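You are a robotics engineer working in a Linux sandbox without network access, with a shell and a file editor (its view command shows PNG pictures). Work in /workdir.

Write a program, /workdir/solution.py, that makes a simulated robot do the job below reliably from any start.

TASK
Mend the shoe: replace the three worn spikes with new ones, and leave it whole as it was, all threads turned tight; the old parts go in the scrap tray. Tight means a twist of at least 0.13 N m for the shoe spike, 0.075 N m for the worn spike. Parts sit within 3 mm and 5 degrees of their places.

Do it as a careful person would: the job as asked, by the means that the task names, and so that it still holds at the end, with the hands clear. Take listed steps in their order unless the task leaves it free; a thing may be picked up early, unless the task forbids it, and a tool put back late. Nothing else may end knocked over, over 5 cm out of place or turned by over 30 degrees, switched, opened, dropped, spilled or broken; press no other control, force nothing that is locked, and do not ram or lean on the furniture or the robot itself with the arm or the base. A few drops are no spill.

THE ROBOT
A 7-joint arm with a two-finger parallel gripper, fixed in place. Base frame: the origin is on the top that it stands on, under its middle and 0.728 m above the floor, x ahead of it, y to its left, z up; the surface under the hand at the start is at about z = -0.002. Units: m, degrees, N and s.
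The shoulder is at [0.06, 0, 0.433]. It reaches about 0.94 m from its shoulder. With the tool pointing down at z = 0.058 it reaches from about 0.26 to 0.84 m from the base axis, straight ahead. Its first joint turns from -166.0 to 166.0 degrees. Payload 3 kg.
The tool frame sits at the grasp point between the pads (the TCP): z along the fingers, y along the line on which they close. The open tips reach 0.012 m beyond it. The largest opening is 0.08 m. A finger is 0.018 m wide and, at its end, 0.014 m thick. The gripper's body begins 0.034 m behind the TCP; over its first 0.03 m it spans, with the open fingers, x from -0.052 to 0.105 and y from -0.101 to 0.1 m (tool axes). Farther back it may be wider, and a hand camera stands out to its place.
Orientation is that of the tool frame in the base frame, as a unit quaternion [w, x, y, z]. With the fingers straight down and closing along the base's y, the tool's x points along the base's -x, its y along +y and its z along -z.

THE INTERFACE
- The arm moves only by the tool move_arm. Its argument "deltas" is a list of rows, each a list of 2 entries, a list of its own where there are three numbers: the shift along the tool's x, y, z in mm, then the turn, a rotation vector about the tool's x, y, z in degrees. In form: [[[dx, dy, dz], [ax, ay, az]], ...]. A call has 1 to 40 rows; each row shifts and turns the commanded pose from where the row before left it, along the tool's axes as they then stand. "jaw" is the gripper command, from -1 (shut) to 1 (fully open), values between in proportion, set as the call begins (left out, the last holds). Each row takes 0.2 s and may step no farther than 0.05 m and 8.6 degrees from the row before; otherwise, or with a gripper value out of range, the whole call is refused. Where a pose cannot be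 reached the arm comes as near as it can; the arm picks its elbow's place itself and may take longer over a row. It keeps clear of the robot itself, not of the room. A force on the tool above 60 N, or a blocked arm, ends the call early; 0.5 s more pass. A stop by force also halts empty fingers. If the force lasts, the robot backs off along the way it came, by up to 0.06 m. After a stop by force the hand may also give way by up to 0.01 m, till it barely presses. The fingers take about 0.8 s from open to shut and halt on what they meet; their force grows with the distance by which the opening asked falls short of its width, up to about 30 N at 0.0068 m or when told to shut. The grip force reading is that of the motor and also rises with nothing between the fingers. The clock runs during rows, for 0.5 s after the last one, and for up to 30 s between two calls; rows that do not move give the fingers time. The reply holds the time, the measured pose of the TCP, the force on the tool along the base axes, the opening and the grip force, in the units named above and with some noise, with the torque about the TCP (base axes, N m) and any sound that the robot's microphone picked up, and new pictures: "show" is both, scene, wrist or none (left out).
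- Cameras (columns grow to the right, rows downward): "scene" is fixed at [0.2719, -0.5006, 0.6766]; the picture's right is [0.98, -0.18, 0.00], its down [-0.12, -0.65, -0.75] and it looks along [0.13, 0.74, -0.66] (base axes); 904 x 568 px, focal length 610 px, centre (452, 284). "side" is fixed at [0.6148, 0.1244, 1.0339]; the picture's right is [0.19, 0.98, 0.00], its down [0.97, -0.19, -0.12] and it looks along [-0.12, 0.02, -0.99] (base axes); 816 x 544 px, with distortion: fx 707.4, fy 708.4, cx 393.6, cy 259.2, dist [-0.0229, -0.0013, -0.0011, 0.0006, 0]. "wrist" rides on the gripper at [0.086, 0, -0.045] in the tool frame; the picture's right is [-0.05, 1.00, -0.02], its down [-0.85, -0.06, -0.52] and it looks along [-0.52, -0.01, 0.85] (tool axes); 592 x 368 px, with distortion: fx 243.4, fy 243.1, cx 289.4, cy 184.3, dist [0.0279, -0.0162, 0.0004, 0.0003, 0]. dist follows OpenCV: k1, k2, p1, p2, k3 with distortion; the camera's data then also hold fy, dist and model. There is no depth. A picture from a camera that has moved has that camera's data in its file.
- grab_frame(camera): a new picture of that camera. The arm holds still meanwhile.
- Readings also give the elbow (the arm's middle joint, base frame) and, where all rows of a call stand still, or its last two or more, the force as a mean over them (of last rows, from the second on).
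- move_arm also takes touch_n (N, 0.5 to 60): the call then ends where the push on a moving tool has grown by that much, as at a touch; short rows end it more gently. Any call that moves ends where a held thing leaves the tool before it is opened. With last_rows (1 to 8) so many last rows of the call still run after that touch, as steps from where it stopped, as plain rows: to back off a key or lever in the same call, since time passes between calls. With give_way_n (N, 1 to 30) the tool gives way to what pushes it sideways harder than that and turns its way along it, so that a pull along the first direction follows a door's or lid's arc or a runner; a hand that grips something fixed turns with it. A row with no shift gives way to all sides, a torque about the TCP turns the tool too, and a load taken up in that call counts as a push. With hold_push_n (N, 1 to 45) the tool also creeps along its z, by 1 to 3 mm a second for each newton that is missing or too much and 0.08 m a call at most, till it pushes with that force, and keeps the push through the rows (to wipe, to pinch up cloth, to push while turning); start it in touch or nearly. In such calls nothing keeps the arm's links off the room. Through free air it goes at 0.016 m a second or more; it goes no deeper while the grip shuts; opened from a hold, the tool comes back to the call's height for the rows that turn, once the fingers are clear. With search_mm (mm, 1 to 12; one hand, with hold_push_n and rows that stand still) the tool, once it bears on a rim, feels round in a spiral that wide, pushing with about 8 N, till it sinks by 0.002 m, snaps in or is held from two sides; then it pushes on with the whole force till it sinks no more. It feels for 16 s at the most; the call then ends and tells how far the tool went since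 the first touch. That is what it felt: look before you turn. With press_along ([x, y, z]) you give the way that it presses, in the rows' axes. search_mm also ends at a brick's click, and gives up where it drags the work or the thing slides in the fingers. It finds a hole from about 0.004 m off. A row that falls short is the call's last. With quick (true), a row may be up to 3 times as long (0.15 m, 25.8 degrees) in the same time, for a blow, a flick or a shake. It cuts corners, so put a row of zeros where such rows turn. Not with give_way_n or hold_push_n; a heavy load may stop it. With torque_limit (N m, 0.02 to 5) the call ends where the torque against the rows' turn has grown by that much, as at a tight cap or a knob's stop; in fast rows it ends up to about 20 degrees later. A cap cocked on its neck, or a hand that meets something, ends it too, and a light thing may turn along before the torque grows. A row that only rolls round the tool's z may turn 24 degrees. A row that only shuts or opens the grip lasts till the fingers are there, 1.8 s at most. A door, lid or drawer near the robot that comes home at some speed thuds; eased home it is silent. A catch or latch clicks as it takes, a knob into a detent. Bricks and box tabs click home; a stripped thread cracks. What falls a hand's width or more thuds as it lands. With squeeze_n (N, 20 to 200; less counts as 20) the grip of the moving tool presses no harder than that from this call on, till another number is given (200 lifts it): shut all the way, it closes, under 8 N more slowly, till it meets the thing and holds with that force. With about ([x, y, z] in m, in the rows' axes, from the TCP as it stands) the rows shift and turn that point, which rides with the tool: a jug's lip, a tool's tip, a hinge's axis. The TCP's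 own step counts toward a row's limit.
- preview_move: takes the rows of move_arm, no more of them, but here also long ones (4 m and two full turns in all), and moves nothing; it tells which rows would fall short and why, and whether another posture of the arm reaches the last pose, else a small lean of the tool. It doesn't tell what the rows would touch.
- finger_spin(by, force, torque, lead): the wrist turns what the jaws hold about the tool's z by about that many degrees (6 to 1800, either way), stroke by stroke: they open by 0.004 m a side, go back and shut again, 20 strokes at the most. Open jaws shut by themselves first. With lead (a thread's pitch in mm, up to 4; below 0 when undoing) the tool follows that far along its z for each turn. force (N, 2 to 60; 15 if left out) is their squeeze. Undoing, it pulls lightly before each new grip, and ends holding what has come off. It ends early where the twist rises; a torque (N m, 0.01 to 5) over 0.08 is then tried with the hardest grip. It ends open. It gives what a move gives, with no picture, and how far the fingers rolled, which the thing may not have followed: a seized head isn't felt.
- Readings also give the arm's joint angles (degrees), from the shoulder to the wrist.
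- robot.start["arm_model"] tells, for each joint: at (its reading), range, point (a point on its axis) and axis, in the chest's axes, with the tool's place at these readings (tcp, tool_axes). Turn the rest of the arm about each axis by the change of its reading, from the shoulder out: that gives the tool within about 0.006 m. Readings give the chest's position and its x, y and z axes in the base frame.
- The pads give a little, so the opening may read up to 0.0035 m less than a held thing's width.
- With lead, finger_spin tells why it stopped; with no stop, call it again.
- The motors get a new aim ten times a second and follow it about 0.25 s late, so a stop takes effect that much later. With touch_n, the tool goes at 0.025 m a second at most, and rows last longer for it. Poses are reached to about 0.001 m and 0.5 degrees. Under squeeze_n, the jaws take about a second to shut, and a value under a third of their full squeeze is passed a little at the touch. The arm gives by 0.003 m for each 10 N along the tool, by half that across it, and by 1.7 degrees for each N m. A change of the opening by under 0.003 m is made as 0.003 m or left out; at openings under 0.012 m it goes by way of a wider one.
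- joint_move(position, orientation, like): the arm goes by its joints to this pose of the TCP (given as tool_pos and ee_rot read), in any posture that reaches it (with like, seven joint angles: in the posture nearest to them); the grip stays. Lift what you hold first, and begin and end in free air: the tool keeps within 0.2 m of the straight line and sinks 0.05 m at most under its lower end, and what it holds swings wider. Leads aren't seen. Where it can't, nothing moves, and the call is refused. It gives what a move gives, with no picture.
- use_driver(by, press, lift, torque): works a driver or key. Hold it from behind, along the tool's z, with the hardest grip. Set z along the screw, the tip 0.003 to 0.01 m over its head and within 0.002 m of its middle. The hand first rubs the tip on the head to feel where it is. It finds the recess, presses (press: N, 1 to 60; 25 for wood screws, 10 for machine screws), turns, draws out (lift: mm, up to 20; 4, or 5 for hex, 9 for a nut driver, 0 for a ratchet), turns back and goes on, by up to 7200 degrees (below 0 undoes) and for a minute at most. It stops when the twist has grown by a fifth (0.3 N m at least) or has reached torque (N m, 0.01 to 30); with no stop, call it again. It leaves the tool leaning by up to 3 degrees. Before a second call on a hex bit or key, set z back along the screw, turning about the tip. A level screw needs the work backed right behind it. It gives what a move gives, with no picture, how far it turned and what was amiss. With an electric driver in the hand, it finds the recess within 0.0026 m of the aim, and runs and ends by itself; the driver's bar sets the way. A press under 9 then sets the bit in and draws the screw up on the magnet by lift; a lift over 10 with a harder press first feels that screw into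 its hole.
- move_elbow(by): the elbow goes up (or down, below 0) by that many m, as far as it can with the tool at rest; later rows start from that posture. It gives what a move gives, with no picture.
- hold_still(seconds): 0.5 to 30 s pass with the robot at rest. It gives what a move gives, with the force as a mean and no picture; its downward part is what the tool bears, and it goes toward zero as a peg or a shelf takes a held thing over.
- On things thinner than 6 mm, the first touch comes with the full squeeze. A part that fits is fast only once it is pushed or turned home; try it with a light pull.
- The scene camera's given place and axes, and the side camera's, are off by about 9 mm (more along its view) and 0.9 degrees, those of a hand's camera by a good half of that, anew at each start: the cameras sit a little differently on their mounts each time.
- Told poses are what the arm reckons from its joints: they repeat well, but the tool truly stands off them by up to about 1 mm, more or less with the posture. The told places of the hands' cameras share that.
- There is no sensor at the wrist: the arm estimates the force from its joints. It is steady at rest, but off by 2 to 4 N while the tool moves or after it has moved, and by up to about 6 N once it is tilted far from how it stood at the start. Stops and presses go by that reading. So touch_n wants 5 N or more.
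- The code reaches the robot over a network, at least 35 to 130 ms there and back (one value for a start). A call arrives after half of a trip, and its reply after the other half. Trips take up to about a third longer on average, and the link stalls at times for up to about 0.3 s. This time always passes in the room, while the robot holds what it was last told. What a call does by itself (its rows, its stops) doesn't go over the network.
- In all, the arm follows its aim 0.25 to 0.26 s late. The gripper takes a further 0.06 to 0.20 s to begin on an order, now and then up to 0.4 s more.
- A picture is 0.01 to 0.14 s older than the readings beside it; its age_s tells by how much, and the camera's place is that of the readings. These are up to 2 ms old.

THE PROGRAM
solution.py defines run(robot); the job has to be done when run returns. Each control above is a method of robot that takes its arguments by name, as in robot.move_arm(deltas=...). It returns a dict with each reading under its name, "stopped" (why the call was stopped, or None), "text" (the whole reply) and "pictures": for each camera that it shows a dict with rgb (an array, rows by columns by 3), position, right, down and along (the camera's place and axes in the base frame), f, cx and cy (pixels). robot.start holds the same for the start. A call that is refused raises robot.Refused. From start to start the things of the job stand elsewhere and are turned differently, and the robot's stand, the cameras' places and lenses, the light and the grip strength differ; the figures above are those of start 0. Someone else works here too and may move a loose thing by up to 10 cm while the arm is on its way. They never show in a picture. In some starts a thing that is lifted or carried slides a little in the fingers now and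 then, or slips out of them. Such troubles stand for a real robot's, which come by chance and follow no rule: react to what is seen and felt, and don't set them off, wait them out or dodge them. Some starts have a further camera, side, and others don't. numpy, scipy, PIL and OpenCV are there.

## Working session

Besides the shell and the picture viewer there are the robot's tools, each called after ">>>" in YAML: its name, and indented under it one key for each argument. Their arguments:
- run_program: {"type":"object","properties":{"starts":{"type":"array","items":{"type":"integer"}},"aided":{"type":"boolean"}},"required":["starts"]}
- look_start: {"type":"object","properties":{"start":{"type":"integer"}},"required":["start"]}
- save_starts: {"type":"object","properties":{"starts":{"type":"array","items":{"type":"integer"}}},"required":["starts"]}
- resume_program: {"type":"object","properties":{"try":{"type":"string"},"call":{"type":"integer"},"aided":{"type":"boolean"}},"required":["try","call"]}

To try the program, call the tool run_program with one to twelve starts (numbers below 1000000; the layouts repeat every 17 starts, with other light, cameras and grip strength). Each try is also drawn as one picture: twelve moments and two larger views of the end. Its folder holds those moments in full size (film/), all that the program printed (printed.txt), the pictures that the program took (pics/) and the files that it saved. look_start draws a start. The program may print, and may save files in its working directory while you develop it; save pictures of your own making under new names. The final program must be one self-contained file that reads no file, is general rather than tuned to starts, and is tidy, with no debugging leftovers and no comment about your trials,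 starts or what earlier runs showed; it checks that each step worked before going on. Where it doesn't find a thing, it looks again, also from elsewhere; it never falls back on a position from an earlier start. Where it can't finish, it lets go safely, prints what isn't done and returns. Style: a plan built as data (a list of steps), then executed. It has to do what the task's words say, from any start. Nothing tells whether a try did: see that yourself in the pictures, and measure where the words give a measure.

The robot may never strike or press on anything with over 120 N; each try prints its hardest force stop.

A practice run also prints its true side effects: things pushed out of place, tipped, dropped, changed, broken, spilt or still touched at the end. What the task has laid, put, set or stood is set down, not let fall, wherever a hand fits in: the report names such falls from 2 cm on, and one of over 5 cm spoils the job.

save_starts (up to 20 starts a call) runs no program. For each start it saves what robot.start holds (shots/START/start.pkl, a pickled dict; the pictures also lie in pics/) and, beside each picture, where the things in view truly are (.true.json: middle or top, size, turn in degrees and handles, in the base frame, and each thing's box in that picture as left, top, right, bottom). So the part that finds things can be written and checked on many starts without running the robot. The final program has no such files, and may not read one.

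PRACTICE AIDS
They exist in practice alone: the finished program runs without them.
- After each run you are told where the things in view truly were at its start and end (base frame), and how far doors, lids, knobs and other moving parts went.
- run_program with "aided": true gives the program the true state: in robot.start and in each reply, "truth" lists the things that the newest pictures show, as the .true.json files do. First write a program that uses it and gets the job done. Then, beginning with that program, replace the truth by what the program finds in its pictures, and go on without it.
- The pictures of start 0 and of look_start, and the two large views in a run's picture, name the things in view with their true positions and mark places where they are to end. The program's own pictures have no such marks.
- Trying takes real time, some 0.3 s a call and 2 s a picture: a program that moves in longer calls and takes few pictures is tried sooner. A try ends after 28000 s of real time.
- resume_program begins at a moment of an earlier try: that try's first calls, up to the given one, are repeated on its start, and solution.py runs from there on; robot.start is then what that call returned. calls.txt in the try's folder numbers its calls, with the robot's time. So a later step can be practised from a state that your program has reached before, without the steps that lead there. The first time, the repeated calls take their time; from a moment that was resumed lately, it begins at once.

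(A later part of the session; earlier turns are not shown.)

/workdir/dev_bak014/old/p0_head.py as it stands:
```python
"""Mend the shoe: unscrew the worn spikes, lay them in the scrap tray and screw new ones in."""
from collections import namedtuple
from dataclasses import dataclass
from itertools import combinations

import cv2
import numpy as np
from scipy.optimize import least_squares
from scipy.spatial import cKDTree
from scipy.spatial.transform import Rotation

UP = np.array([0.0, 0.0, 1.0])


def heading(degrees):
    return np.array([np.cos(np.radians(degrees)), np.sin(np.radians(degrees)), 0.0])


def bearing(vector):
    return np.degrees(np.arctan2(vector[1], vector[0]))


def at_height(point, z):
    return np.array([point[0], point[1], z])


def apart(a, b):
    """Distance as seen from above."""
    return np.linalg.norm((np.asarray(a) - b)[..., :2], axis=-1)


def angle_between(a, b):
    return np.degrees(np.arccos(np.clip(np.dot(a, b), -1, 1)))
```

```bash
cd /workdir/dev; cat p0_head.py p4_job.py
```

```text
"""Mend the shoe: unscrew the worn spikes, lay them in the scrap tray and screw new ones in.

Lengths are in metres and angles in degrees. A spike's place is the middle of its head.
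"""
import heapq
from collections import namedtuple
from contextlib import suppress
from dataclasses import dataclass, replace
from functools import cached_property, partial
from itertools import chain, combinations, islice, product

import cv2
import numpy as np
from scipy.optimize import least_squares
from scipy.spatial import ConvexHull, cKDTree
from scipy.spatial.transform import Rotation
from scipy.special import expit

UP = np.array([0.0, 0.0, 1.0])
SHOULDER = np.array([0.06, 0.0, 0.433])
NO_POINTS = np.empty((0, 3))
import pickle, time, traceback  # dev
np.set_printoptions(suppress=True, precision=4, linewidth=200)  # dev
DEV = dict(pics=[], file=None, clock=0)  # dev
def true(tag, p, axes=np.eye(3)):  # dev
    T = [t for t in DEV.get('truth') or [] if t['name'] in ('shoe spike', 'worn spike')]  # dev
    if T: t = min(T, key=lambda t: np.linalg.norm(t['centre'] - p)); log('TRUE', tag, t['name'], t['centre'], 'est-true', ((p - t['centre'] - 0.12 * t['size'][0] * UP) @ axes * 1000).round(1), 'tilt', t['tilt'], 'yaw', t['yaw'], t['size'][0])  # dev
def log(*a): print('%6.1f %4.0f' % (DEV['clock'], time.process_time()), *a, file=DEV['file'], flush=True)  # dev


class Trouble(Exception):
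    """A step did not work out."""


class Stuck(Trouble):
    """The arm met something or fell short of its place."""


class Slipped(Trouble):
    """The fingers lost what they held."""


def heading(degrees):
    return np.array([np.cos(np.radians(degrees)), np.sin(np.radians(degrees)), 0.0])


def bearing(vector):
    return np.degrees(np.arctan2(vector[1], vector[0]))


def at_height(point, z):
    return np.array([point[0], point[1], z])


def apart(a, b):
    """Distance as seen from above."""
    return np.linalg.norm((np.asarray(a) - b)[..., :2], axis=-1)


def angle_between(a, b):
    return np.degrees(np.arccos(np.clip(np.dot(a, b), -1, 1)))


def circle(radius, z=0.0, count=18):
    return np.array([radius * heading(360 * i / count) + z * UP for i in range(count)])


def corners(box):
    return np.array(list(product(*box)))
from p3_arm import *  # part
# ---------------------------------------------------------------- looking round

WORN_SPIKES = 3


class Scout:
    """Finds the shoe's seats, the loose spikes and the tray with the wrist camera."""

    def __init__(self, arm):
        self.arm, self.room = arm, arm.room
        self.radius = USUAL_RADIUS
        self.shoe = self.tray = self.least_orange = None
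        self.seats, self.spares, self.overview = [], [], []
        self.vacant = None
        self.scrap = NO_POINTS

    def ring(self, middle, height, radius, count, slant=12):
        """Free poses that put the camera on a circle above a place, looking down and slanting inward."""
        azimuth = bearing(middle - SHOULDER)
        middle = at_height(SHOULDER + np.clip(apart(middle, SHOULDER), 0.3, 0.66) * heading(azimuth), height)
        poses = [Pose.putting(self.arm.camera, middle - radius * heading(yaw), yaw, self.arm.camera_tilt - slant)
                 for yaw in azimuth + np.linspace(-100, 185, count)]
        return [pose for pose in poses if self.arm.clearance(pose, self.room.solid, self.arm.gap) >= AMPLE_ROOM]

    def look_from(self, poses):
        views = []
        for pose in sorted(poses, key=lambda pose: pose.polar[3], reverse=bool(self.arm.pose.polar[3] > 45)):
            with suppress(Stuck):
                if self.arm.visit([pose]):
                    views.append(self.arm.look())
        return views

    def scan(self, place):
        """Views from all round a place, as close as the things there allow; they also renew the map."""
        for inward, height in product((0.0, 0.35, 0.7), self.shoe[2] + np.array([0.16, 0.24, 0.34])):
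            poses = self.ring(place + inward * (self.shoe - place), height, 0.2 * height, 6)
            if len(poses) >= 4:
                break
        views = self.look_from(poses)
        if len(views) >= 3:
            self.room.forget(place, 0.12, self.room.table + 0.05)
            self.room.learn(views, highest=self.shoe[2] + 0.012)
        return views

    def set_mount(self, mount, views):
        self.arm.mount = mount
        for view in views:
            view.correct(mount)

    def likely_shoe_places(self):
        views = [View(picture) for picture in self.arm.robot.start["pictures"].values()]
        points = np.array([view.on_level(blob.pixel, USUAL_SOLE_HEIGHT) for view in views for blob in sole_blobs(view)])
        groups = [points[apart(points, point) < 0.15] for point in points if apart(point, SHOULDER) < 0.85]
        crowded = [max(groups, key=len).mean(0)] if groups else []
        ahead = self.arm.pose.polar[1]
        return crowded + [SHOULDER + 0.42 * heading(ahead + turn) for turn in (0, 50, -50, -100, 100)]

    def find_shoe(self):
        """Views from high up that show the shoe."""
        self.arm.move(self.arm.pose.at_least(TRAVEL_HEIGHTS[-1]), gently=False)
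        every_view = []
        for place in self.likely_shoe_places():
            views = self.look_from(self.ring(place, 0.64, 0.12, 6))
            seen = [blob for view in views for blob in sole_blobs(view)]
            every_view += views
            self.set_mount(rough_mount(seen), every_view)
            if views:
                self.room.begin(every_view, place)
            marks = spots(seen, SOLE_HEIGHTS, 0.016, 3)
            if len(marks) >= 4:
                self.shoe = np.median([mark.place for mark in marks], 0)
                return views
        raise Trouble("the shoe is not to be seen")

    def on_sole(self, views):
        """The spikes on the sole, the most orange first."""
        marks = spots([blob for view in views for blob in sole_blobs(view, self.shoe[2])], SOLE_HEIGHTS, 0.016, 5)
        marks = [mark for mark in marks if apart(mark.place, self.shoe) < 0.22]
        marks = [mark for mark in marks if len(mark.blobs) >= 0.45 * len(marks[0].blobs)]
        marks = sorted((mark for mark in marks if abs(mark.place[2] - marks[0].place[2]) < 0.02),
                       key=lambda mark: -mark.orangeness)
        log('on_sole', [(len(m.blobs), round(float(m.orangeness), 2), round(float(m.radius), 4)) for m in marks])  # dev
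        if len(marks) <= WORN_SPIKES or marks[-WORN_SPIKES].orangeness > 0.7 * marks[-WORN_SPIKES - 1].orangeness:
            raise Trouble("the worn spikes can't be told from the sound ones")
        return marks

    @property
    def filled(self):
        return np.array([seat for seat in self.seats if seat is not self.vacant])

    def loose(self, seen):
        """The places, other than the filled seats, on which blobs agree."""
        return [spot for spot in spots(seen, (self.room.table - 0.02, self.shoe[2] + 0.03), 0.006, 3)
                if apart(self.filled, spot.place).min() > 1.6 * self.radius]

    @property
    def toe(self):
        """The foremost seat: it lies farthest from those of the heel, which stand apart from the rest."""
        heel = max(self.seats, key=lambda seat: np.median(apart(self.seats, seat)))
        return max(self.seats, key=lambda seat: apart(seat, heel))

    def sole(self, views):
        """Points, 4 mm apart, on the grey of the sole."""
        line = np.arange(-0.22, 0.22, 0.004)
        grid = self.shoe + corners([line, line, [-self.radius]])
        grid = grid[np.min([apart(grid, seat) for seat in self.seats], 0) < 0.05]
        warm = sum(shown & (warmth(colours) > 0.07) for colours, shown in (view.colours(grid) for view in views))
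        return grid[warm <= 0.15 * len(views)]

    def chart(self, rings, marks, felt_height=None):
        """Set the camera right by the marks on the sole, then place everything that the rings of views show."""
        views = [view for ring in rings for view in ring]
        self.set_mount(calibrate(marks, felt_height), views)
        self.seats = [mark.place for mark in marks]
        self.shoe = np.mean(self.seats, 0)
        self.radius = 0.9 * np.median([mark.radius for mark in marks[:-WORN_SPIKES]])
        shades = [mark.orangeness for mark in marks]
        self.least_orange = 0.35 * np.median(shades[:-WORN_SPIKES]) + 0.65 * np.median(shades[-WORN_SPIKES:])
        seen = [blob for view in views for blob in orange_blobs(view, 0.0, self.least_orange)]
        spares = spots(seen, (-0.04, 0.05), 0.006, 3)
        self.spares = [spot.centred() for spot in spares[:WORN_SPIKES]]
        table = np.median(self.spares, 0)[2] - STEM_END * self.radius if self.spares else 0.0
        self.tray = find_tray(views, table)
        self.room.begin(views, self.shoe, table, self.sole(views), self.toe)
        self.room.learn(rings[1])
        self.room.learn(rings[0], lowest=self.shoe[2] + 0.04)
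        for ring in rings[2:]:
            self.room.learn(ring, highest=self.shoe[2] + 0.012)
        log('chart', 'R', self.radius, 'table', self.room.table, 'spares', self.spares, [len(s.blobs) for s in spares], self.tray, len(self.room.tops), len(self.room.solid))  # dev

    def feel_height(self, place):
        """The height of a seated spike's middle, by a touch on its top with shut fingers."""
        top = place + HEAD_TOP * self.radius * UP
        self.arm.open(0.0)
        choices = [(0, Pose.putting(FINGERTIP * UP, top, yaw)) for yaw in yaws(top)]
        pose = self.arm.reach(choices, self.room.around(place, 0.06), 0.0)
        if not self.arm.touch(pose.raised(-0.02)):
            raise Trouble("nothing is felt where the shoe was seen")
        felt = self.arm.pose.place[2] - FINGERTIP - HEAD_TOP * self.radius
        true('felt', at_height(place, felt))  # dev
        self.arm.rise(HOVER)
        return felt

    def survey(self):
        high = self.find_shoe()
        self.overview = self.look_from(self.ring(self.shoe, 0.5, 0.15, 8))
        self.chart([high, self.overview], self.on_sole(high + self.overview))
        close = self.look_from(self.ring(self.shoe, self.shoe[2] + 0.19, 0.09, 5, slant=28))
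        marks = self.on_sole(high + self.overview + close)
        T = [t for p in DEV['pics'] for t in p['truth'] or []]  # dev
        self.chart([high, self.overview, close], marks, self.feel_height(marks[0].place))
        DEV['truth'] = T; [true('seat', p) for p in self.seats + self.spares]  # dev

    def wide_views(self):
        """Yield rings of views that between them cover the table."""
        yield self.look_from([view.pose for view in self.overview])
        for turn in (-35, 35):
            middle = SHOULDER + 0.55 * heading(bearing(self.shoe - SHOULDER) + turn)
            yield self.look_from(self.ring(middle, 0.5, 0.15, 6))

    def new_spikes(self, views):
        height = self.room.table + 0.03
        return self.loose([blob for view in views for blob in orange_blobs(view, height, self.least_orange)])

    def find_spare(self):
        """A loose new spike, as seen just now from close by."""
        search = self.wide_views()
        while True:
            while self.spares:
                last_seen = self.spares.pop(0)
                found = self.new_spikes(self.scan(last_seen))
                nearest = min(found, key=lambda spot: apart(spot.place, last_seen), default=None)
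                log('find_spare', last_seen, [(s.place, len(s.blobs)) for s in found])  # dev
                if nearest and apart(nearest.place, last_seen) < 0.04:
                    return nearest
                if nearest and all(apart(nearest.place, other) > 0.02 for other in self.spares):
                    self.spares.insert(0, nearest.place)
            views = next(search, None)
            if views is None:
                raise Trouble("no loose new spike is to be seen")
            self.spares = sorted((spot.place for spot in self.new_spikes(views)[:WORN_SPIKES]), key=lambda p: -p[2])

    def find_dropped(self):
        """The place of a worn spike that lies where none lay at first."""
        levels, seen = np.array([self.room.table, self.shoe[2] - 0.5 * self.radius]), []
        for view in next(self.wide_views()):
            earlier = min(self.overview, key=lambda other: apart(other.place, view.place))
            seen += [blob for z in levels for blob in new_blobs(view, earlier, z)]
        found = self.loose(seen)
        log('find_dropped', [(s.place, len(s.blobs), s.orangeness) for s in found])  # dev
        for spot in found:
            if spot.orangeness < 1.15 * self.least_orange and apart(spot.place, self.tray.middle) > self.tray.half:
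                self.scan(spot.place)
                true('dropped', spot.place)  # dev
                return at_height(spot.place, levels[np.abs(levels - spot.place[2]).argmin()] + 0.7 * self.radius)
        raise Trouble("the worn spike is not to be seen")

    def look_into_tray(self):
        """Place the tray and its contents anew; returns about how many spikes lie in it."""
        nearby = [self.scan(self.tray.middle)] if self.tray else []
        for views in chain(nearby, self.wide_views()):
            tray = find_tray(views, self.room.table)
            if tray:
                self.tray, self.scrap = tray, tray.contents(views)
                log('tray', tray.middle, round(tray.half, 4), round(tray.turn), 'holds', round(self.scrapped, 2))  # dev
                return self.scrapped
        raise Trouble("the scrap tray is not to be seen")

    @property
    def scrapped(self):
        return len(self.scrap) * TRAY_GRID ** 2 / (np.pi * self.radius ** 2)

    def free_places(self):
        """A few places on the table, at an easy reach, far from its edges and from all things, tall ones above all."""
        azimuths = bearing(self.shoe - SHOULDER) + np.arange(-70, 71, 7)
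        places = np.array([at_height(SHOULDER + reach * heading(azimuth), self.room.table)
                           for reach, azimuth in product((0.48, 0.54, 0.6, 0.66), azimuths)])
        margins = np.minimum(0.5 * (self.room.solid[:, 2] - self.room.table), 0.18)
        space = np.minimum([np.min(apart(self.room.solid, place) - margins) for place in places],
                           -0.8 * self.room.overhang(places))
        return places[np.argsort(0.05 * apart(places, self.arm.pose.place) - np.minimum(space, 0.13))[:3]]


# ---------------------------------------------------------------- the work

# Where a spike's middle lies in the tool frame when it is turned in its seat, and when it is carried.
SEAT_GRIP, CARRY_GRIP = 0.009 * UP, 0.0075 * UP
PITCH = 0.003
THREAD_LENGTH = 0.0033
TORQUE = 0.22
FULL_STROKE = 120
PAD_GIVE = 0.0013
LEANS = range(-25, 51, 5)
# For the room that a grasp has to have: how far off the middle of the pads it may take a spike.
PAD_OFFSETS = {FAIR_ROOM: (0.0, -0.004, 0.004), FAIR_ROOM / 2: (0.0, -0.004, 0.004),
               LEAST_ROOM: (0.0, -0.004, 0.004, -0.0075, 0.0075)}
SIDESTEPS = 0.0, -0.005, 0.005, -0.01, 0.01, -0.015, 0.015
< truncated lines 308-360 >
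...no room to turn the spike")
        return pose.yaw, float(turns[last] - turns[first])

    def stroke(self, seat, climb, yaw, **spin):
        """Turn the spike that stands so far above its seat by one stroke; returns why that ended early."""
        pose = Pose.putting(SEAT_GRIP, seat + climb * UP, yaw)
        self.arm.move(pose)
        stopped = self.arm.do("finger_spin", lead=1000 * PITCH * float(np.sign(spin["by"])), **spin)
        true('stroke', seat)  # dev
        return stopped

    def unscrew(self, seat):
        self.arm.open(self.opening)
        yaw, sweep = self.go_over(seat, clockwise=False)
        for force, turned in product((30, 60), np.arange(0, 840, sweep)):
            stopped = self.stroke(seat, min(PITCH * turned / 360, THREAD_LENGTH), yaw, by=-sweep, force=force)
            if "come off" in stopped or "hold nothing" in stopped:
                self.arm.carrying = "come off" in stopped
                break
            if sweep < FULL_STROKE:
                self.arm.grip()
                if not self.arm.held_back():
                    break
                self.arm.open(self.opening)
        else:
            raise Trouble("the worn spike does not come off")
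        if self.arm.carrying:
            self.scout.radius = (self.arm.gap + PAD_GIVE) / 2
        self.scout.vacant, self.scrap_before = seat, self.scout.scrapped
        self.arm.rise(HOVER)

    def snug_up(self):
        """A stroke eases the spike back by a few degrees as it ends; a plain roll leaves it against its stop."""
        self.arm.grip()
        self.arm.do("move_arm", deltas=[[[0, 0, 0], [0, 0, 2]]] * 6, torque_limit=1.5 * TORQUE)
        self.arm.open(self.opening)

    def tighten(self, seat, climb=0.0):
        """Turn a spike until two strokes in a row meet the full twist, and see that it sits down."""
        self.arm.open(self.opening)
        yaw, sweep = self.go_over(seat, clockwise=True)
        was_tight = False
        for turned in np.arange(0, 1200, sweep):
            left = max(0.0, climb - PITCH * turned / 360)
            stopped = self.stroke(seat, left, yaw, by=sweep, force=30, torque=TORQUE)
            if "hold nothing" in stopped:
                raise Trouble("the fingers find no spike in the seat")
            if "torque asked" in stopped and was_tight:
                break
            was_tight = "torque asked" in stopped
        else:
            raise Trouble("the spike does not come tight")
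        self.snug_up()
        self.arm.rise(HOVER)
        view, fit = self.see_resting(seat)
        if np.linalg.norm(view.nearest_in_line(fit.place, seat) - seat) > 0.003:
            raise Trouble("the spike does not sit down in its seat")

    def screw_home(self, seat):
        self.tighten(seat, THREAD_LENGTH - PITCH / 3)

    def insert(self, seat):
        """Bring a new spike to the seat and start it in the thread."""
        try:
            if not self.is_threaded(seat):
                self.fetch()
                self.start_thread(seat)
        except Slipped:
            self.scout.spares.clear()
            raise
        self.arm.open(self.opening)
        self.scout.vacant = None

    def is_threaded(self, seat):
        at_seat = np.linalg.norm(self.arm.pose.carry(CARRY_GRIP) - seat) < 0.012
        return self.arm.carrying and at_seat and self.arm.held_back()

    def free_backdrop(self, pose):
        """The angle, up to what is ample, by which the camera sees the held spike apart from the seated ones."""
        rays = np.vstack([pose.carry(self.held), self.scout.filled]) - pose.carry(self.arm.camera)
        rays /= np.linalg.norm(rays, axis=1, keepdims=True)
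        return min(22, *angle_between(rays[1:], rays[0]))

    def start_thread(self, seat):
        yaw, sweep = self.go_over(seat, clockwise=True)
        outlooks = [Pose.putting(SEAT_GRIP, seat + above * UP, yaw - turn)
                    for above, turn in product((HOVER, 2 * HOVER, 3 * HOVER), np.arange(0, sweep + 1, 10))]
        self.arm.travel([max(outlooks, key=self.free_backdrop)])
        held, lean, misfit = self.in_hand()
        if misfit > 1.3:
            raise Trouble("the new spike has shifted in the fingers")
        if apart(self.arm.pose.place, seat) > 0.01:
            self.go_over(seat, clockwise=True)
        pose = Pose.putting(held, seat, yaw, lean)
        self.arm.travel([pose.raised(HOVER)])
        for search in (0, 4, 7):
            self.arm.move(pose.raised(0.01))
            self.arm.settle(pose.raised(0.01))
            self.arm.touch(pose.raised(-0.003))
            true('touch', seat); log('touch height', self.arm.pose.place - pose.place)  # dev
            if search:
                self.arm.do("move_arm", deltas=[STILL] * 10, hold_push_n=8, search_mm=search)
            turn = min(sweep, 60)
            sunk = self.arm.pose.carry(held) - PITCH * turn / 360 * UP
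            self.arm.follow(Pose.putting(held, sunk, yaw - turn, lean))
            true('turned', seat)  # dev
            if self.is_threaded(seat):
                return
        raise Trouble("the new spike does not take the thread")

    # On the table

    def over_table(self, local, place, *angles):
        """The pose that brings a point of the tool to a place, but keeps the fingertips off the table."""
        pose = Pose.putting(local, place, *angles)
        tips = pose.carry(np.array([[-0.009, 0, FINGERTIP], [0.009, 0, FINGERTIP]]))[:, 2].min()
        return pose.raised(max(0.0, self.room.table + 0.0025 - tips))

    def grasps(self, place, axis, gap, offsets):
        """(cost, pose) choices for taking a spike so far off the pads' middle; wider jaws take it in from one side."""
        aside = (gap - self.opening) / 2
        choices = []
        for yaw, lean, x, y in product(yaws(place, 5), LEANS, offsets, {aside, -aside}):
            pose = self.over_table(CARRY_GRIP + [x, y, 0], place, yaw, lean)
            askew = angle_between(-pose.axes[:, 2], axis)
            choices.append((0.5 * askew + 15 * (askew > 7) + 200 * abs(axis @ pose.axes[:, 1]) + 3000 * abs(x), pose))
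        return choices

    def hover_over(self, place, axis):
        """Go above the grasp that best lines up with a spike's axis and has room; returns that grasp."""
        obstacles = self.room.around(place, 2.2 * self.scout.radius)
        for (least, offsets), gap in product(PAD_OFFSETS.items(), (self.opening, WIDE_OPEN)):
            self.arm.open(gap)
            choices = self.grasps(place, axis, gap, offsets)
            grasp = self.arm.visit(self.arm.ranked(choices, obstacles, gap, least, SIDESTEPS), HOVER)
            if grasp:
                return grasp
        raise Trouble("the spike lies where the hand can't get at it")

    def close_on(self, grasp, place):
        self.arm.move(grasp.entry(HOVER / 2))
        self.arm.move(grasp)
        self.arm.settle(grasp)
        self.arm.grip()
        self.held = self.arm.pose.local(place) * [1, 0, 1]
        self.arm.move(grasp.entry(HOVER / 2))
        self.arm.move(grasp.entry(HOVER))

    def take_new(self):
        spot, axis = self.scout.find_spare(), UP
        true('spare', spot.place); true('centred', spot.centred())  # dev
        self.scout.spares.append(spot.place)
        for _ in range(3):
            grasp = self.hover_over(spot.place, axis)
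            view, fit = self.see_resting(spot.place)
            if angle_between(fit.axis, axis) < 14:
                break
            axis = -UP if fit.axis[2] < -0.9 else fit.axis
        expected = spot.centred() if axis is UP else spot.place
        place = view.nearest_in_line(fit.place, expected, trust=(1.0, 1.0, 0.4))
        if apart(place, expected) > 0.0045 or abs(place[2] - expected[2]) > 0.009:
            raise Trouble("the new spike has moved")
        aimed = self.over_table(grasp.local(spot.place), place, grasp.yaw, grasp.lean)
        self.close_on(replace(grasp, place=aimed.place), place)
        self.scout.spares.pop()

    def in_hand(self):
        """The held new spike's place in the tool frame, the lean that stands it up, and its misfit (under 1: good)."""
        view, fit = self.see_held()
        if not fit.likeness > LEAST_LIKENESS:
            return CARRY_GRIP, 0.0, np.inf
        pose = view.pose
        held, axis = pose.local(view.nearest_in_line(fit.place, pose.carry(self.held))), fit.axis @ pose.axes
        true('held', pose.carry(held), pose.axes)  # dev
        lean = bearing([-axis[2], axis[0]])
        return held, lean, max(abs(lean) / 10, abs(axis[1]) / 0.16, np.linalg.norm(held - CARRY_GRIP) / 0.003)

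    def fetch(self):
        """Get a new spike straight into the fingers; one that sits askew is stood on the table and taken anew."""
        for _ in range(8):
            if not self.arm.carrying:
                self.take_new()
            held, lean, misfit = self.in_hand()
            if misfit < 1:
                return
            self.scout.spares.insert(0, self.put_aside(held, lean))
        raise Trouble("the new spike can't be gripped straight")

    def put_aside(self, held=CARRY_GRIP, upright=0.0):
        """Set the held spike down on a free part of the table, leaning as nearly as may be by the given angle."""
        places = self.scout.free_places() + STEM_END * self.scout.radius * UP
        choices = [(abs((lean - upright + 180) % 360 - 180) + 3 * number, self.over_table(held, place, yaw, lean))
                   for number, place in enumerate(places) for yaw, lean in product(yaws(place, 15), LEANS)]
        pose = self.arm.reach(choices, self.room.solid, self.opening)
        self.set_down(pose)
        return pose.carry(held)

    def set_down(self, pose):
        self.arm.move(pose.raised(0.012))
        if not self.arm.touch(pose.raised(-0.01)):
            raise Trouble("nothing is felt under the spike")
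        self.arm.rise(0.001)
        self.arm.open(self.opening)
        true('set down', self.arm.pose.carry(CARRY_GRIP))  # dev
        self.arm.rise(HOVER)

    def lay_in_tray(self):
        """Set the held spike down in the tray, beside those that are there."""
        tray, scrap, radius = self.scout.tray, self.scout.scrap, self.scout.radius
        middle = tray.middle + (TRAY_FLOOR + STEM_END * radius) * UP
        places = [place for place in middle + np.vstack([0 * UP, circle(2 * radius + 0.006, count=12)])
                  if np.all(apart(scrap, place) > radius + 0.001)]
        choices = [(0.5 * abs(lean), Pose.putting(SEAT_GRIP, place, yaw, lean))
                   for place in places for yaw, lean in product(yaws(place, 15), (0, -12, 12, -24, 24))]
        obstacles = np.vstack([self.room.around(middle, 1.5 * tray.half), tray.border(0.003, TRAY_RIM), scrap])
        pose = self.arm.reach(choices, obstacles, self.opening)
        if not tray.stands_in(self.arm.look()):
            self.scout.look_into_tray()
            raise Trouble("the scrap tray has moved")
        self.set_down(pose)

    def scrap(self):
        """Get the worn spike into the tray, even if it was lost on the way."""
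        for _ in range(3):
            if self.arm.carrying:
                self.lay_in_tray()
            if self.scout.look_into_tray() > self.scrap_before + 0.4:
                return
            place = self.scout.find_dropped()
            self.close_on(self.hover_over(place, UP), place)
        raise Trouble("the worn spike does not stay in the tray")

    def let_go(self):
        """Leave the fingers empty and the hand in free air."""
        with suppress(Trouble, self.arm.robot.Refused):
            if self.arm.carrying:
                self.put_aside()
        with suppress(Trouble, self.arm.robot.Refused):
            self.arm.travel(self.arm.way_up())
            self.arm.travel([self.arm.pose.at_least(TRAVEL_HEIGHTS[2])])


# ---------------------------------------------------------------- the plan

Step = namedtuple("Step", "label action needs", defaults=[None])
ATTEMPTS = 8
# Pictures that show too little to reckon with fail a step like any other trouble.
MISHAPS = Trouble, ValueError, cv2.error


def make_plan(scout, cobbler):
    """The steps of the job in their order; a step is left out if the one that it needs has failed."""
    find_tray_step = Step("find the scrap tray", scout.look_into_tray)
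    plan = [find_tray_step]
    for number, seat in enumerate(scout.seats[-WORN_SPIKES:], 1):
        remove = Step(f"unscrew worn spike {number}", partial(cobbler.unscrew, seat), find_tray_step)
        scrap = Step(f"lay worn spike {number} in the scrap tray", cobbler.scrap, remove)
        insert = Step(f"start new spike {number} in its thread", partial(cobbler.insert, seat), remove)
        tighten = Step(f"turn new spike {number} tight", partial(cobbler.screw_home, seat), insert)
        plan += [remove, scrap, insert, tighten]
    for number, seat in enumerate(scout.seats[:-WORN_SPIKES], 1):
        plan.append(Step(f"make sure that sound spike {number} is tight", partial(cobbler.tighten, seat)))
    return plan


def attempt(robot, step):
    """Try a step until it works; tells whether it did."""
    for _ in range(ATTEMPTS):
        try:
            log('STEP', step.label)  # dev
            step.action()
            return True
        except (*MISHAPS, robot.Refused) as trouble:
            if not isinstance(trouble, Trouble): log('TROUBLE EXC', traceback.format_exc())  # dev
            log('TROUBLE', step.label, trouble); DEV['troubles'] = DEV.get('troubles', 0) + 1  # dev
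            if DEV['file']: continue  # dev
            print(f"{step.label}: {trouble}")
    return False


def run(robot):
    cameras = [picture["position"] for name, picture in robot.start["pictures"].items() if name != "wrist"]
    scout = Scout(Arm(robot, Room(cameras)))
    cobbler = Cobbler(scout)
    DEV['scout'] = scout  # dev
    if not attempt(robot, Step("look the work over", scout.survey)):
        cobbler.let_go()
        print("Not done: no spike was replaced.")
        return
    undone = []
    for step in make_plan(scout, cobbler):
        if step.needs in undone or not attempt(robot, step):
            undone.append(step)
            cobbler.let_go()
    cobbler.let_go()
    print("Not done: " + "; ".join(step.label for step in undone) if undone else "The shoe is mended.")
job = run  # dev
def run(robot):  # dev
    DEV.update(file=open('log.txt', 'w'), pics=[], clock=0, troubles=0); t0 = time.time()  # dev
    try: job(robot)  # dev
    except Exception: log(traceback.format_exc()); print(traceback.format_exc()[-60:])  # dev
    s = DEV['scout']; pickle.dump(DEV['pics'], open('pics.pkl', 'wb')); pickle.dump(dict(tops=s.room.tops, ground=s.room.ground, table=s.room.table, seats=s.seats, radius=s.radius, mount=s.arm.mount), open('room.pkl', 'wb'))  # dev
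    print('clock', round(DEV['clock']), 'cpu', round(time.process_time()), 'real', round(time.time() - t0), 'pics', len(DEV['pics']))  # dev
```

```bash
cd /workdir; awk '$1>800 && $1<960' runs/047_start8034/log.txt | cut -c1-230 | head -90
```

```text
 800.6  169    . move_arm {'deltas': 8} [0.3973, 0.5678, 0.2212] [128.  25.  -0.] 0.0315 [0.3, 1.7, -1.8] -0.16 [58, 32, 3, 110, -44, 30, -90]
 801.4  169    . move_arm {'deltas': 1} [0.3974, 0.5677, 0.2213] [128.  25.  -0.] 0.0315 [0.2, 2.0, -2.0] -0.15 [58, 32, 3, 110, -44, 30, -90]
 801.4  169    . picture 64
 804.8  169    . joint_move {'position': [0.4, 0.57, 0.22], 'orientation': [-0.11, 0.83, 0.52, 0.18], 'like': [57.87, 30.2, 2.17, 119.47, 7.89, 6.16, -192.38]} [0.3967, 0.567, 0.2221] [185.  24.   0.] 0.0315 [0.0, 0.3, -2.8] -0.23
 805.8  169    . move_arm {'deltas': 1} [0.3967, 0.5672, 0.2221] [185.  24.   0.] 0.0315 [0.1, 0.3, -2.9] -0.22 [57, 30, 3, 120, 5, 6, -190]
 805.8  169    . picture 65
 805.8  178 tray [ 0.4191  0.6035 -0.0056] 0.0552 15 holds 3.15
 805.8  178 STEP start new spike 3 in its thread
 818.8  178    . joint_move {'position': [0.27, 0.22, 0.22], 'orientation': [0.11, 0.83, -0.51, 0.18], 'like': [53.22, -8.99, -0.33, 165.04, -34.51, 40.68, -34.02]} [0.2712, 0.2151, 0.2218] [71. 24. -0.] 0.0315 [-0.2, 2.5, 2.0] -0
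 819.8  178    . move_arm {'deltas': 1} [0.2712, 0.2153, 0.2217] [71. 24. -0.] 0.0315 [-0.3, 2.5, 2.0] -0.12 [50, -9, 3, 165, -34, 40, -34]
 819.8  178    . picture 66
 822.3  179    . move_arm {'deltas': 8} [0.2708, 0.2143, 0.2222] [14. 25.  0.] 0.0315 [-1.1, 2.6, 3.2] 0.24 [47, -4, 1, 158, -6, 51, -7]
 823.1  179    . move_arm {'deltas': 1} [0.271, 0.2142, 0.2223] [14. 25.  0.] 0.0315 [-0.6, 2.4, 3.1] 0.26 [47, -4, 1, 158, -6, 51, -7]
 823.1  179    . picture 67
 825.6  179    . move_arm {'deltas': 8} [0.2713, 0.2146, 0.222] [-43.  24.   0.] 0.0315 [0.5, 2.5, 2.2] -0.17 [42, -6, -3, 161, 19, 47, 21]
 826.5  179    . move_arm {'deltas': 1} [0.2712, 0.2146, 0.222] [-43.  24.  -0.] 0.0315 [0.6, 2.7, 2.1] -0.18 [42, -6, -2, 161, 19, 47, 21]
 826.5  179    . picture 68
 829.0  179    . move_arm {'deltas': 8} [0.2701, 0.2138, 0.2211] [-100.   24.   -0.] 0.0315 [-0.8, 1.6, -0.2] -0.1 [46, -13, -6, 171, 52, 30, 48]
 829.8  179    . move_arm {'deltas': 1} [0.2701, 0.2138, 0.2211] [-100.   24.   -0.] 0.0315 [-0.8, 1.7, -0.1] -0.09 [46, -13, -6, 171, 52, 30, 48]
 829.8  179    . picture 69
 829.8  184 find_spare [0.2707 0.215  0.004 ] [(array([0.2716, 0.2147, 0.0014]), 4)]
 829.8  184 TRUE spare shoe spike [0.272, 0.215, 0.001] est-true [-0.4 -0.3 -2.3] tilt 0 yaw 168.0 0.023
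 829.8  184 TRUE centred shoe spike [0.272, 0.215, 0.001] est-true [-0.7 -0.1  0. ] tilt 0 yaw 168.0 0.023
 836.1  184    . move_arm {'deltas': 1, 'jaw': -0.21} [0.2701, 0.2138, 0.2211] [-100.   24.   -0.] 0.0315 [-0.8, 1.7, -0.1] -0.11 [46, -13, -6, 171, 52, 30, 48]
 840.6  187    . move_arm {'deltas': 1, 'jaw': 1.0} [0.2701, 0.2138, 0.2211] [-100.   24.   -0.] 0.08 [-0.8, 1.8, -0.2] -0.08 [46, -13, -6, 171, 52, 30, 48]
 840.6  193   ranked 53.1 [0.2703 0.239  0.0116] [-53. -25.   0.] side -0.005 room 0.0077
 840.6  196   no way [  0.3184  48.6465   0.0116 -53.2268 -25.       0.    ] False
 840.6  196   ranked 58.5 [0.2484 0.2236 0.0108] [  6. -15.   0.] side 0.0 room 0.0089
 840.6  198   no way [  0.2924  49.8773   0.0108   5.5425 -15.       0.    ] False
 840.6  198   ranked 65.3 [0.2892 0.1969 0.0116] [ 20. -25.   0.] side -0.015 room 0.0073
 855.0  199    . joint_move {'position': [0.33, 0.2, 0.2], 'orientation': [-0.0, -0.5, 0.86, -0.0], 'like': [36.46, -3.96, 0.0, 166.89, 0.01, 17.07, -23.97]} [0.333, 0.2014, 0.2038] [24.  0. -0.] 0.08 [-0.1, 1.9, 0.7] -0.06 [40, -
 862.0  199    . move_arm {'deltas': 4, 'touch_n': 12} [0.2824, 0.1642, 0.1317] [ 24. -25.   0.] 0.08 [0.4, -0.1, -1.3] 0.12 [-60, -28, 115, 169, 138, 37, -135]
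 866.3  199    . move_arm {'deltas': 4, 'touch_n': 12} [0.2819, 0.1839, 0.0415] [ 21. -25.  -0.] 0.08 [0.3, 0.5, -0.8] 0.08 [-73, -50, 139, 159, 152, 49, -133]
 867.1  199    . move_arm {'deltas': 1} [0.2819, 0.1839, 0.0417] [ 21. -25.  -0.] 0.08 [0.3, 0.5, -0.8] 0.08 [-73, -50, 139, 159, 152, 49, -133]
 867.1  199    . picture 70
 867.1  200 see 0.985 off [-3.2  0.6 -0.9] in line [-2.1  0.4 -2.1] axis [-0.3807  0.0063 -0.9247]
 867.1  200 TRUE match shoe spike [0.272, 0.215, 0.001] est-true [-1.8  0.8  1. ] tilt 0 yaw 168.0 0.023
 869.5  200    . move_arm {'deltas': 1, 'touch_n': 12} [0.2813, 0.1845, 0.0294] [ 21. -25.   0.] 0.08 [-0.6, 0.8, -1.1] 0.04 [-74, -52, 140, 158, 154, 51, -133]
 870.9  200    . move_arm {'deltas': 1, 'touch_n': 12} [0.2894, 0.1971, 0.0142] [ 20. -25.  -0.] 0.08 [-0.4, 1.0, -1.3] -0.08 [-76, -55, 142, 154, 154, 49, -132]
 872.4  200    . move_arm {'deltas': 1, 'jaw': -1} [0.2894, 0.1971, 0.0141] [ 20. -25.  -0.] 0.0 [-1.1, 0.3, -1.5] 0.0 [-76, -55, 142, 154, 154, 49, -132]
 872.4  200 TROUBLE start new spike 3 in its thread the fingers closed on nothing
 872.4  200 STEP start new spike 3 in its thread
 875.3  200    ! move_arm {'deltas': 8, 'touch_n': 12} [0.2879, 0.1962, 0.0438] [ 20. -21.  -1.] 0.0 [-1.3, -1.0, -3.3] -0.12 [-66, -53, 136, 157, 146, 46, -122] stopped in row 2: the force on the tool changed by as much as was as
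 876.5  200    . move_arm {'deltas': 3} [0.2901, 0.1981, 0.014] [ 19. -25.   0.] 0.0 [0.2, 0.6, -1.0] 0.03 [-69, -60, 140, 154, 154, 53, -125]
 879.1  201    ! move_arm {'deltas': 8, 'touch_n': 12} [0.2889, 0.1972, 0.0476] [ 19. -25.   0.] 0.0 [-3.9, -0.7, -1.1] 0.0 [-66, -53, 135, 158, 151, 50, -125] stopped in row 2: the force on the tool changed by as much as was aske
 880.5  201    . move_arm {'deltas': 4} [0.2911, 0.1986, 0.0149] [ 19. -25.   0.] 0.0 [0.7, 0.5, 2.5] 0.07 [-69, -60, 139, 154, 154, 53, -125]
 882.6  201    ! move_arm {'deltas': 5, 'touch_n': 12} [0.2914, 0.1987, 0.0378] [ 20. -25.   0.] 0.0 [0.4, 1.2, -2.5] 0.06 [-67, -55, 136, 157, 151, 51, -124] stopped in row 2: the force on the tool changed by as much as was asked
 883.8  201    . move_arm {'deltas': 3} [0.2914, 0.198, 0.0148] [ 19. -25.   0.] 0.0 [0.8, 0.0, -2.1] 0.03 [-68, -60, 139, 154, 154, 53, -125]
 885.7  201    ! move_arm {'deltas': 5, 'touch_n': 12} [0.2905, 0.1978, 0.0304] [ 19. -21.  -0.] 0.0 [-3.5, -2.6, -2.6] -0.04 [-68, -56, 137, 155, 147, 47, -121] stopped in row 2: the force on the tool changed by as much as was as
 886.7  201    . move_arm {'deltas': 2} [0.2922, 0.1987, 0.0152] [ 20. -24.   1.] 0.0 [-0.5, -0.2, -1.2] 0.09 [-69, -59, 139, 154, 152, 53, -124]
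 886.7  201 find_spare [0.2716 0.2147 0.0014] []
 888.2  201    . move_arm {'deltas': 1, 'touch_n': 12} [0.2916, 0.1986, 0.0326] [ 19. -24.   1.] 0.0 [-1.0, 0.3, -3.2] -0.11 [-68, -56, 137, 156, 149, 51, -124]
 889.3  201    ! move_arm {'deltas': 8, 'touch_n': 12} [0.2915, 0.1986, 0.0334] [ 20. -24.   1.] 0.0 [-0.4, 0.8, -0.6] 0.13 [-68, -56, 136, 156, 150, 52, -123] stopped in row 1: the force on the tool changed by as much as was aske
 890.1  201    . move_arm {'deltas': 1} [0.2923, 0.1986, 0.0326] [ 20. -24.   1.] 0.0 [-2.8, 0.0, -0.4] 0.06 [-67, -56, 137, 156, 150, 52, -124]
 891.4  201    ! move_arm {'deltas': 7, 'touch_n': 12} [0.2916, 0.1986, 0.0339] [ 20. -24.   1.] 0.0 [-3.5, -0.6, -1.7] -0.06 [-67, -56, 136, 156, 150, 52, -123] stopped in row 1: the force on the tool changed by as much as was as
 892.2  201    . move_arm {'deltas': 1} [0.2922, 0.1986, 0.0335] [ 20. -24.   0.] 0.0 [-5.1, -0.9, 0.3] -0.02 [-67, -56, 136, 156, 150, 52, -124]
 893.4  201    ! move_arm {'deltas': 7, 'touch_n': 12} [0.292, 0.1984, 0.0338] [ 20. -24.   1.] 0.0 [-2.3, -1.1, -2.6] -0.04 [-67, -56, 136, 156, 150, 52, -123] stopped in row 1: the force on the tool changed by as much as was ask
 894.2  201    . move_arm {'deltas': 1} [0.2923, 0.1985, 0.0337] [ 20. -24.   0.] 0.0 [-4.0, -1.8, -3.3] -0.02 [-67, -56, 136, 156, 151, 52, -124]
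 895.4  201    ! move_arm {'deltas': 4, 'touch_n': 12} [0.2923, 0.1985, 0.0334] [ 20. -24.   1.] 0.0 [-3.1, -0.9, -4.6] 0.07 [-67, -57, 136, 156, 150, 52, -123] stopped in row 1: the force on the tool changed by as much as was ask
 896.3  201    . move_arm {'deltas': 1} [0.2925, 0.1985, 0.0333] [ 20. -24.   0.] 0.0 [-4.7, -1.7, -4.0] 0.02 [-67, -57, 136, 156, 151, 52, -123]
 897.5  202    ! move_arm {'deltas': 4, 'touch_n': 12} [0.2923, 0.1982, 0.0339] [ 20. -24.   0.] 0.0 [-3.3, -1.0, -3.9] -0.08 [-66, -57, 136, 156, 151, 52, -123] stopped in row 1: the force on the tool changed by as much as was as
 898.3  202    . move_arm {'deltas': 1} [0.2925, 0.1984, 0.0338] [ 20. -24.   0.] 0.0 [-3.6, -3.4, -1.9] -0.19 [-66, -57, 136, 156, 151, 52, -123]
 899.5  202    ! move_arm {'deltas': 2, 'touch_n': 12} [0.2928, 0.1992, 0.034] [ 19. -25.  -0.] 0.0 [-3.2, -1.9, -2.0] 0.03 [-66, -57, 136, 156, 152, 52, -123] stopped in row 1: the force on the tool changed by as much as was aske
 900.3  202    . move_arm {'deltas': 1} [0.2925, 0.1988, 0.0338] [ 20. -24.   0.] 0.0 [-8.3, -1.2, 2.3] 0.18 [-66, -57, 136, 156, 151, 52, -123]
 901.4  202    ! move_arm {'deltas': 4, 'touch_n': 12} [0.2916, 0.1976, 0.0352] [ 20. -23.  -0.] 0.0 [-3.8, 0.4, -1.5] 0.08 [-65, -57, 136, 156, 150, 51, -122] stopped in row 2: the force on the tool changed by as much as was aske
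 902.3  202    . move_arm {'deltas': 1} [0.2928, 0.1985, 0.0339] [ 20. -24.   0.] 0.0 [-3.1, 0.2, -0.9] 0.07 [-66, -57, 136, 156, 151, 52, -123]
 903.5  202    ! move_arm {'deltas': 7, 'touch_n': 12} [0.2922, 0.1982, 0.0348] [ 19. -24.   0.] 0.0 [-2.2, -1.1, -4.0] 0.06 [-65, -57, 136, 156, 151, 52, -122] stopped in row 1: the force on the tool changed by as much as was ask
 904.4  202    . move_arm {'deltas': 1} [0.2927, 0.1983, 0.0347] [ 20. -25.  -0.] 0.0 [-4.5, -2.1, -1.3] 0.03 [-65, -57, 136, 156, 151, 52, -122]
 905.6  202    ! move_arm {'deltas': 7, 'touch_n': 12} [0.2926, 0.1984, 0.0349] [ 20. -25.   0.] 0.0 [-1.2, -1.0, -3.7] -0.11 [-65, -57, 136, 156, 151, 52, -122] stopped in row 1: the force on the tool changed by as much as was as
 906.4  202    . move_arm {'deltas': 1} [0.2929, 0.1978, 0.0351] [ 20. -24.  -0.] 0.0 [-4.3, -3.7, -3.1] -0.15 [-65, -58, 136, 156, 152, 52, -122]
 907.7  202    ! move_arm {'deltas': 4, 'touch_n': 12} [0.2922, 0.1983, 0.036] [ 20. -25.  -0.] 0.0 [-2.3, -2.2, -2.8] 0.03 [-64, -57, 136, 157, 152, 52, -122] stopped in row 1: the force on the tool changed by as much as was aske
 908.5  202    . move_arm {'deltas': 1} [0.2929, 0.198, 0.036] [ 20. -25.  -1.] 0.0 [-6.5, -2.9, -0.8] 0.0 [-64, -58, 136, 157, 152, 52, -122]
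 909.7  202    ! move_arm {'deltas': 4, 'touch_n': 12} [0.2925, 0.197, 0.036] [ 20. -24.  -0.] 0.0 [-5.2, -4.4, -4.7] -0.12 [-64, -58, 136, 157, 151, 52, -122] stopped in row 1: the force on the tool changed by as much as was aske
 910.6  202    . move_arm {'deltas': 1} [0.2937, 0.1973, 0.0355] [ 20. -25.  -1.] 0.0 [-7.8, -7.0, -6.2] -0.11 [-64, -58, 136, 157, 153, 52, -122]
 911.8  203    ! move_arm {'deltas': 2, 'touch_n': 12} [0.294, 0.1962, 0.0357] [ 20. -25.  -1.] 0.0 [-4.7, -7.0, -5.8] -0.2 [-64, -58, 136, 157, 153, 52, -122] stopped in row 1: the force on the tool changed by as much as was aske
 912.6  203    . move_arm {'deltas': 1} [0.294, 0.196, 0.0357] [ 20. -25.  -1.] 0.0 [-5.7, -8.2, -1.6] -0.19 [-64, -58, 136, 157, 152, 52, -122]
 913.8  203    ! move_arm {'deltas': 4, 'touch_n': 12} [0.2931, 0.1951, 0.0367] [ 20. -24.  -1.] 0.0 [0.4, 0.5, -2.3] -0.09 [-63, -58, 136, 157, 151, 51, -121] stopped in row 2: the force on the tool changed by as much as was aske
 914.6  203    . move_arm {'deltas': 1} [0.2937, 0.1959, 0.0353] [ 20. -24.  -1.] 0.0 [-1.9, 0.8, -2.5] 0.06 [-64, -58, 136, 157, 152, 52, -122]
 915.9  203    ! move_arm {'deltas': 7, 'touch_n': 12} [0.2926, 0.1958, 0.038] [ 20. -24.  -1.] 0.0 [0.2, 1.5, -2.1] 0.02 [-63, -58, 135, 157, 152, 52, -121] stopped in row 1: the force on the tool changed by as much as was asked;
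 916.7  203    . move_arm {'deltas': 1} [0.2939, 0.1961, 0.0364] [ 20. -25.  -1.] 0.0 [-4.3, -0.6, 0.0] -0.08 [-63, -59, 136, 157, 153, 52, -122]
 918.0  203    ! move_arm {'deltas': 7, 'touch_n': 12} [0.2939, 0.1954, 0.0366] [ 20. -25.  -1.] 0.0 [-4.4, -1.8, -3.5] -0.12 [-63, -59, 135, 157, 152, 52, -121] stopped in row 1: the force on the tool changed by as much as was as
 918.8  203    . move_arm {'deltas': 1} [0.2941, 0.196, 0.0368] [ 20. -25.  -1.] 0.0 [-5.5, -3.0, -3.0] -0.09 [-63, -59, 135, 157, 152, 52, -122]
 920.0  203    ! move_arm {'deltas': 4, 'touch_n': 12} [0.2933, 0.1967, 0.0377] [ 20. -25.  -1.] 0.0 [-3.3, -2.7, -4.3] -0.01 [-63, -59, 135, 157, 152, 53, -121] stopped in row 1: the force on the tool changed by as much as was as
 920.9  203    . move_arm {'deltas': 1} [0.294, 0.1966, 0.0374] [ 20. -25.  -1.] 0.0 [-7.5, -2.1, -1.2] 0.06 [-62, -59, 135, 157, 153, 53, -122]
 922.1  203    ! move_arm {'deltas': 4, 'touch_n': 12} [0.2937, 0.195, 0.0381] [ 20. -25.  -1.] 0.0 [-2.8, -3.3, -4.0] -0.2 [-62, -59, 135, 157, 152, 52, -121] stopped in row 1: the force on the tool changed by as much as was aske
 922.9  203    . move_arm {'deltas': 1} [0.2943, 0.1966, 0.0375] [ 20. -26.  -1.] 0.0 [-8.3, -5.9, -2.8] -0.03 [-62, -59, 135, 157, 154, 53, -122]
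 924.2  203    ! move_arm {'deltas': 2, 'touch_n': 12} [0.2932, 0.1969, 0.039] [ 19. -26.  -1.] 0.0 [-5.2, -2.8, -3.3] -0.03 [-62, -59, 135, 158, 154, 53, -121] stopped in row 1: the force on the tool changed by as much as was ask
 925.0  203    . move_arm {'deltas': 1} [0.2941, 0.1968, 0.0387] [ 20. -26.  -1.] 0.0 [-9.8, -5.7, -0.1] -0.07 [-62, -59, 135, 158, 154, 53, -122]
 926.2  203    ! move_arm {'deltas': 4, 'touch_n': 12} [0.2925, 0.1953, 0.0396] [ 20. -24.  -1.] 0.0 [0.5, 0.0, -1.2] -0.18 [-62, -59, 135, 157, 152, 52, -120] stopped in row 2: the force on the tool changed by as much as was aske
 927.0  203    . move_arm {'deltas': 1} [0.2946, 0.1968, 0.0383] [ 20. -26.  -1.] 0.0 [0.2, 1.0, -1.9] 0.1 [-62, -60, 135, 158, 154, 54, -122]
```

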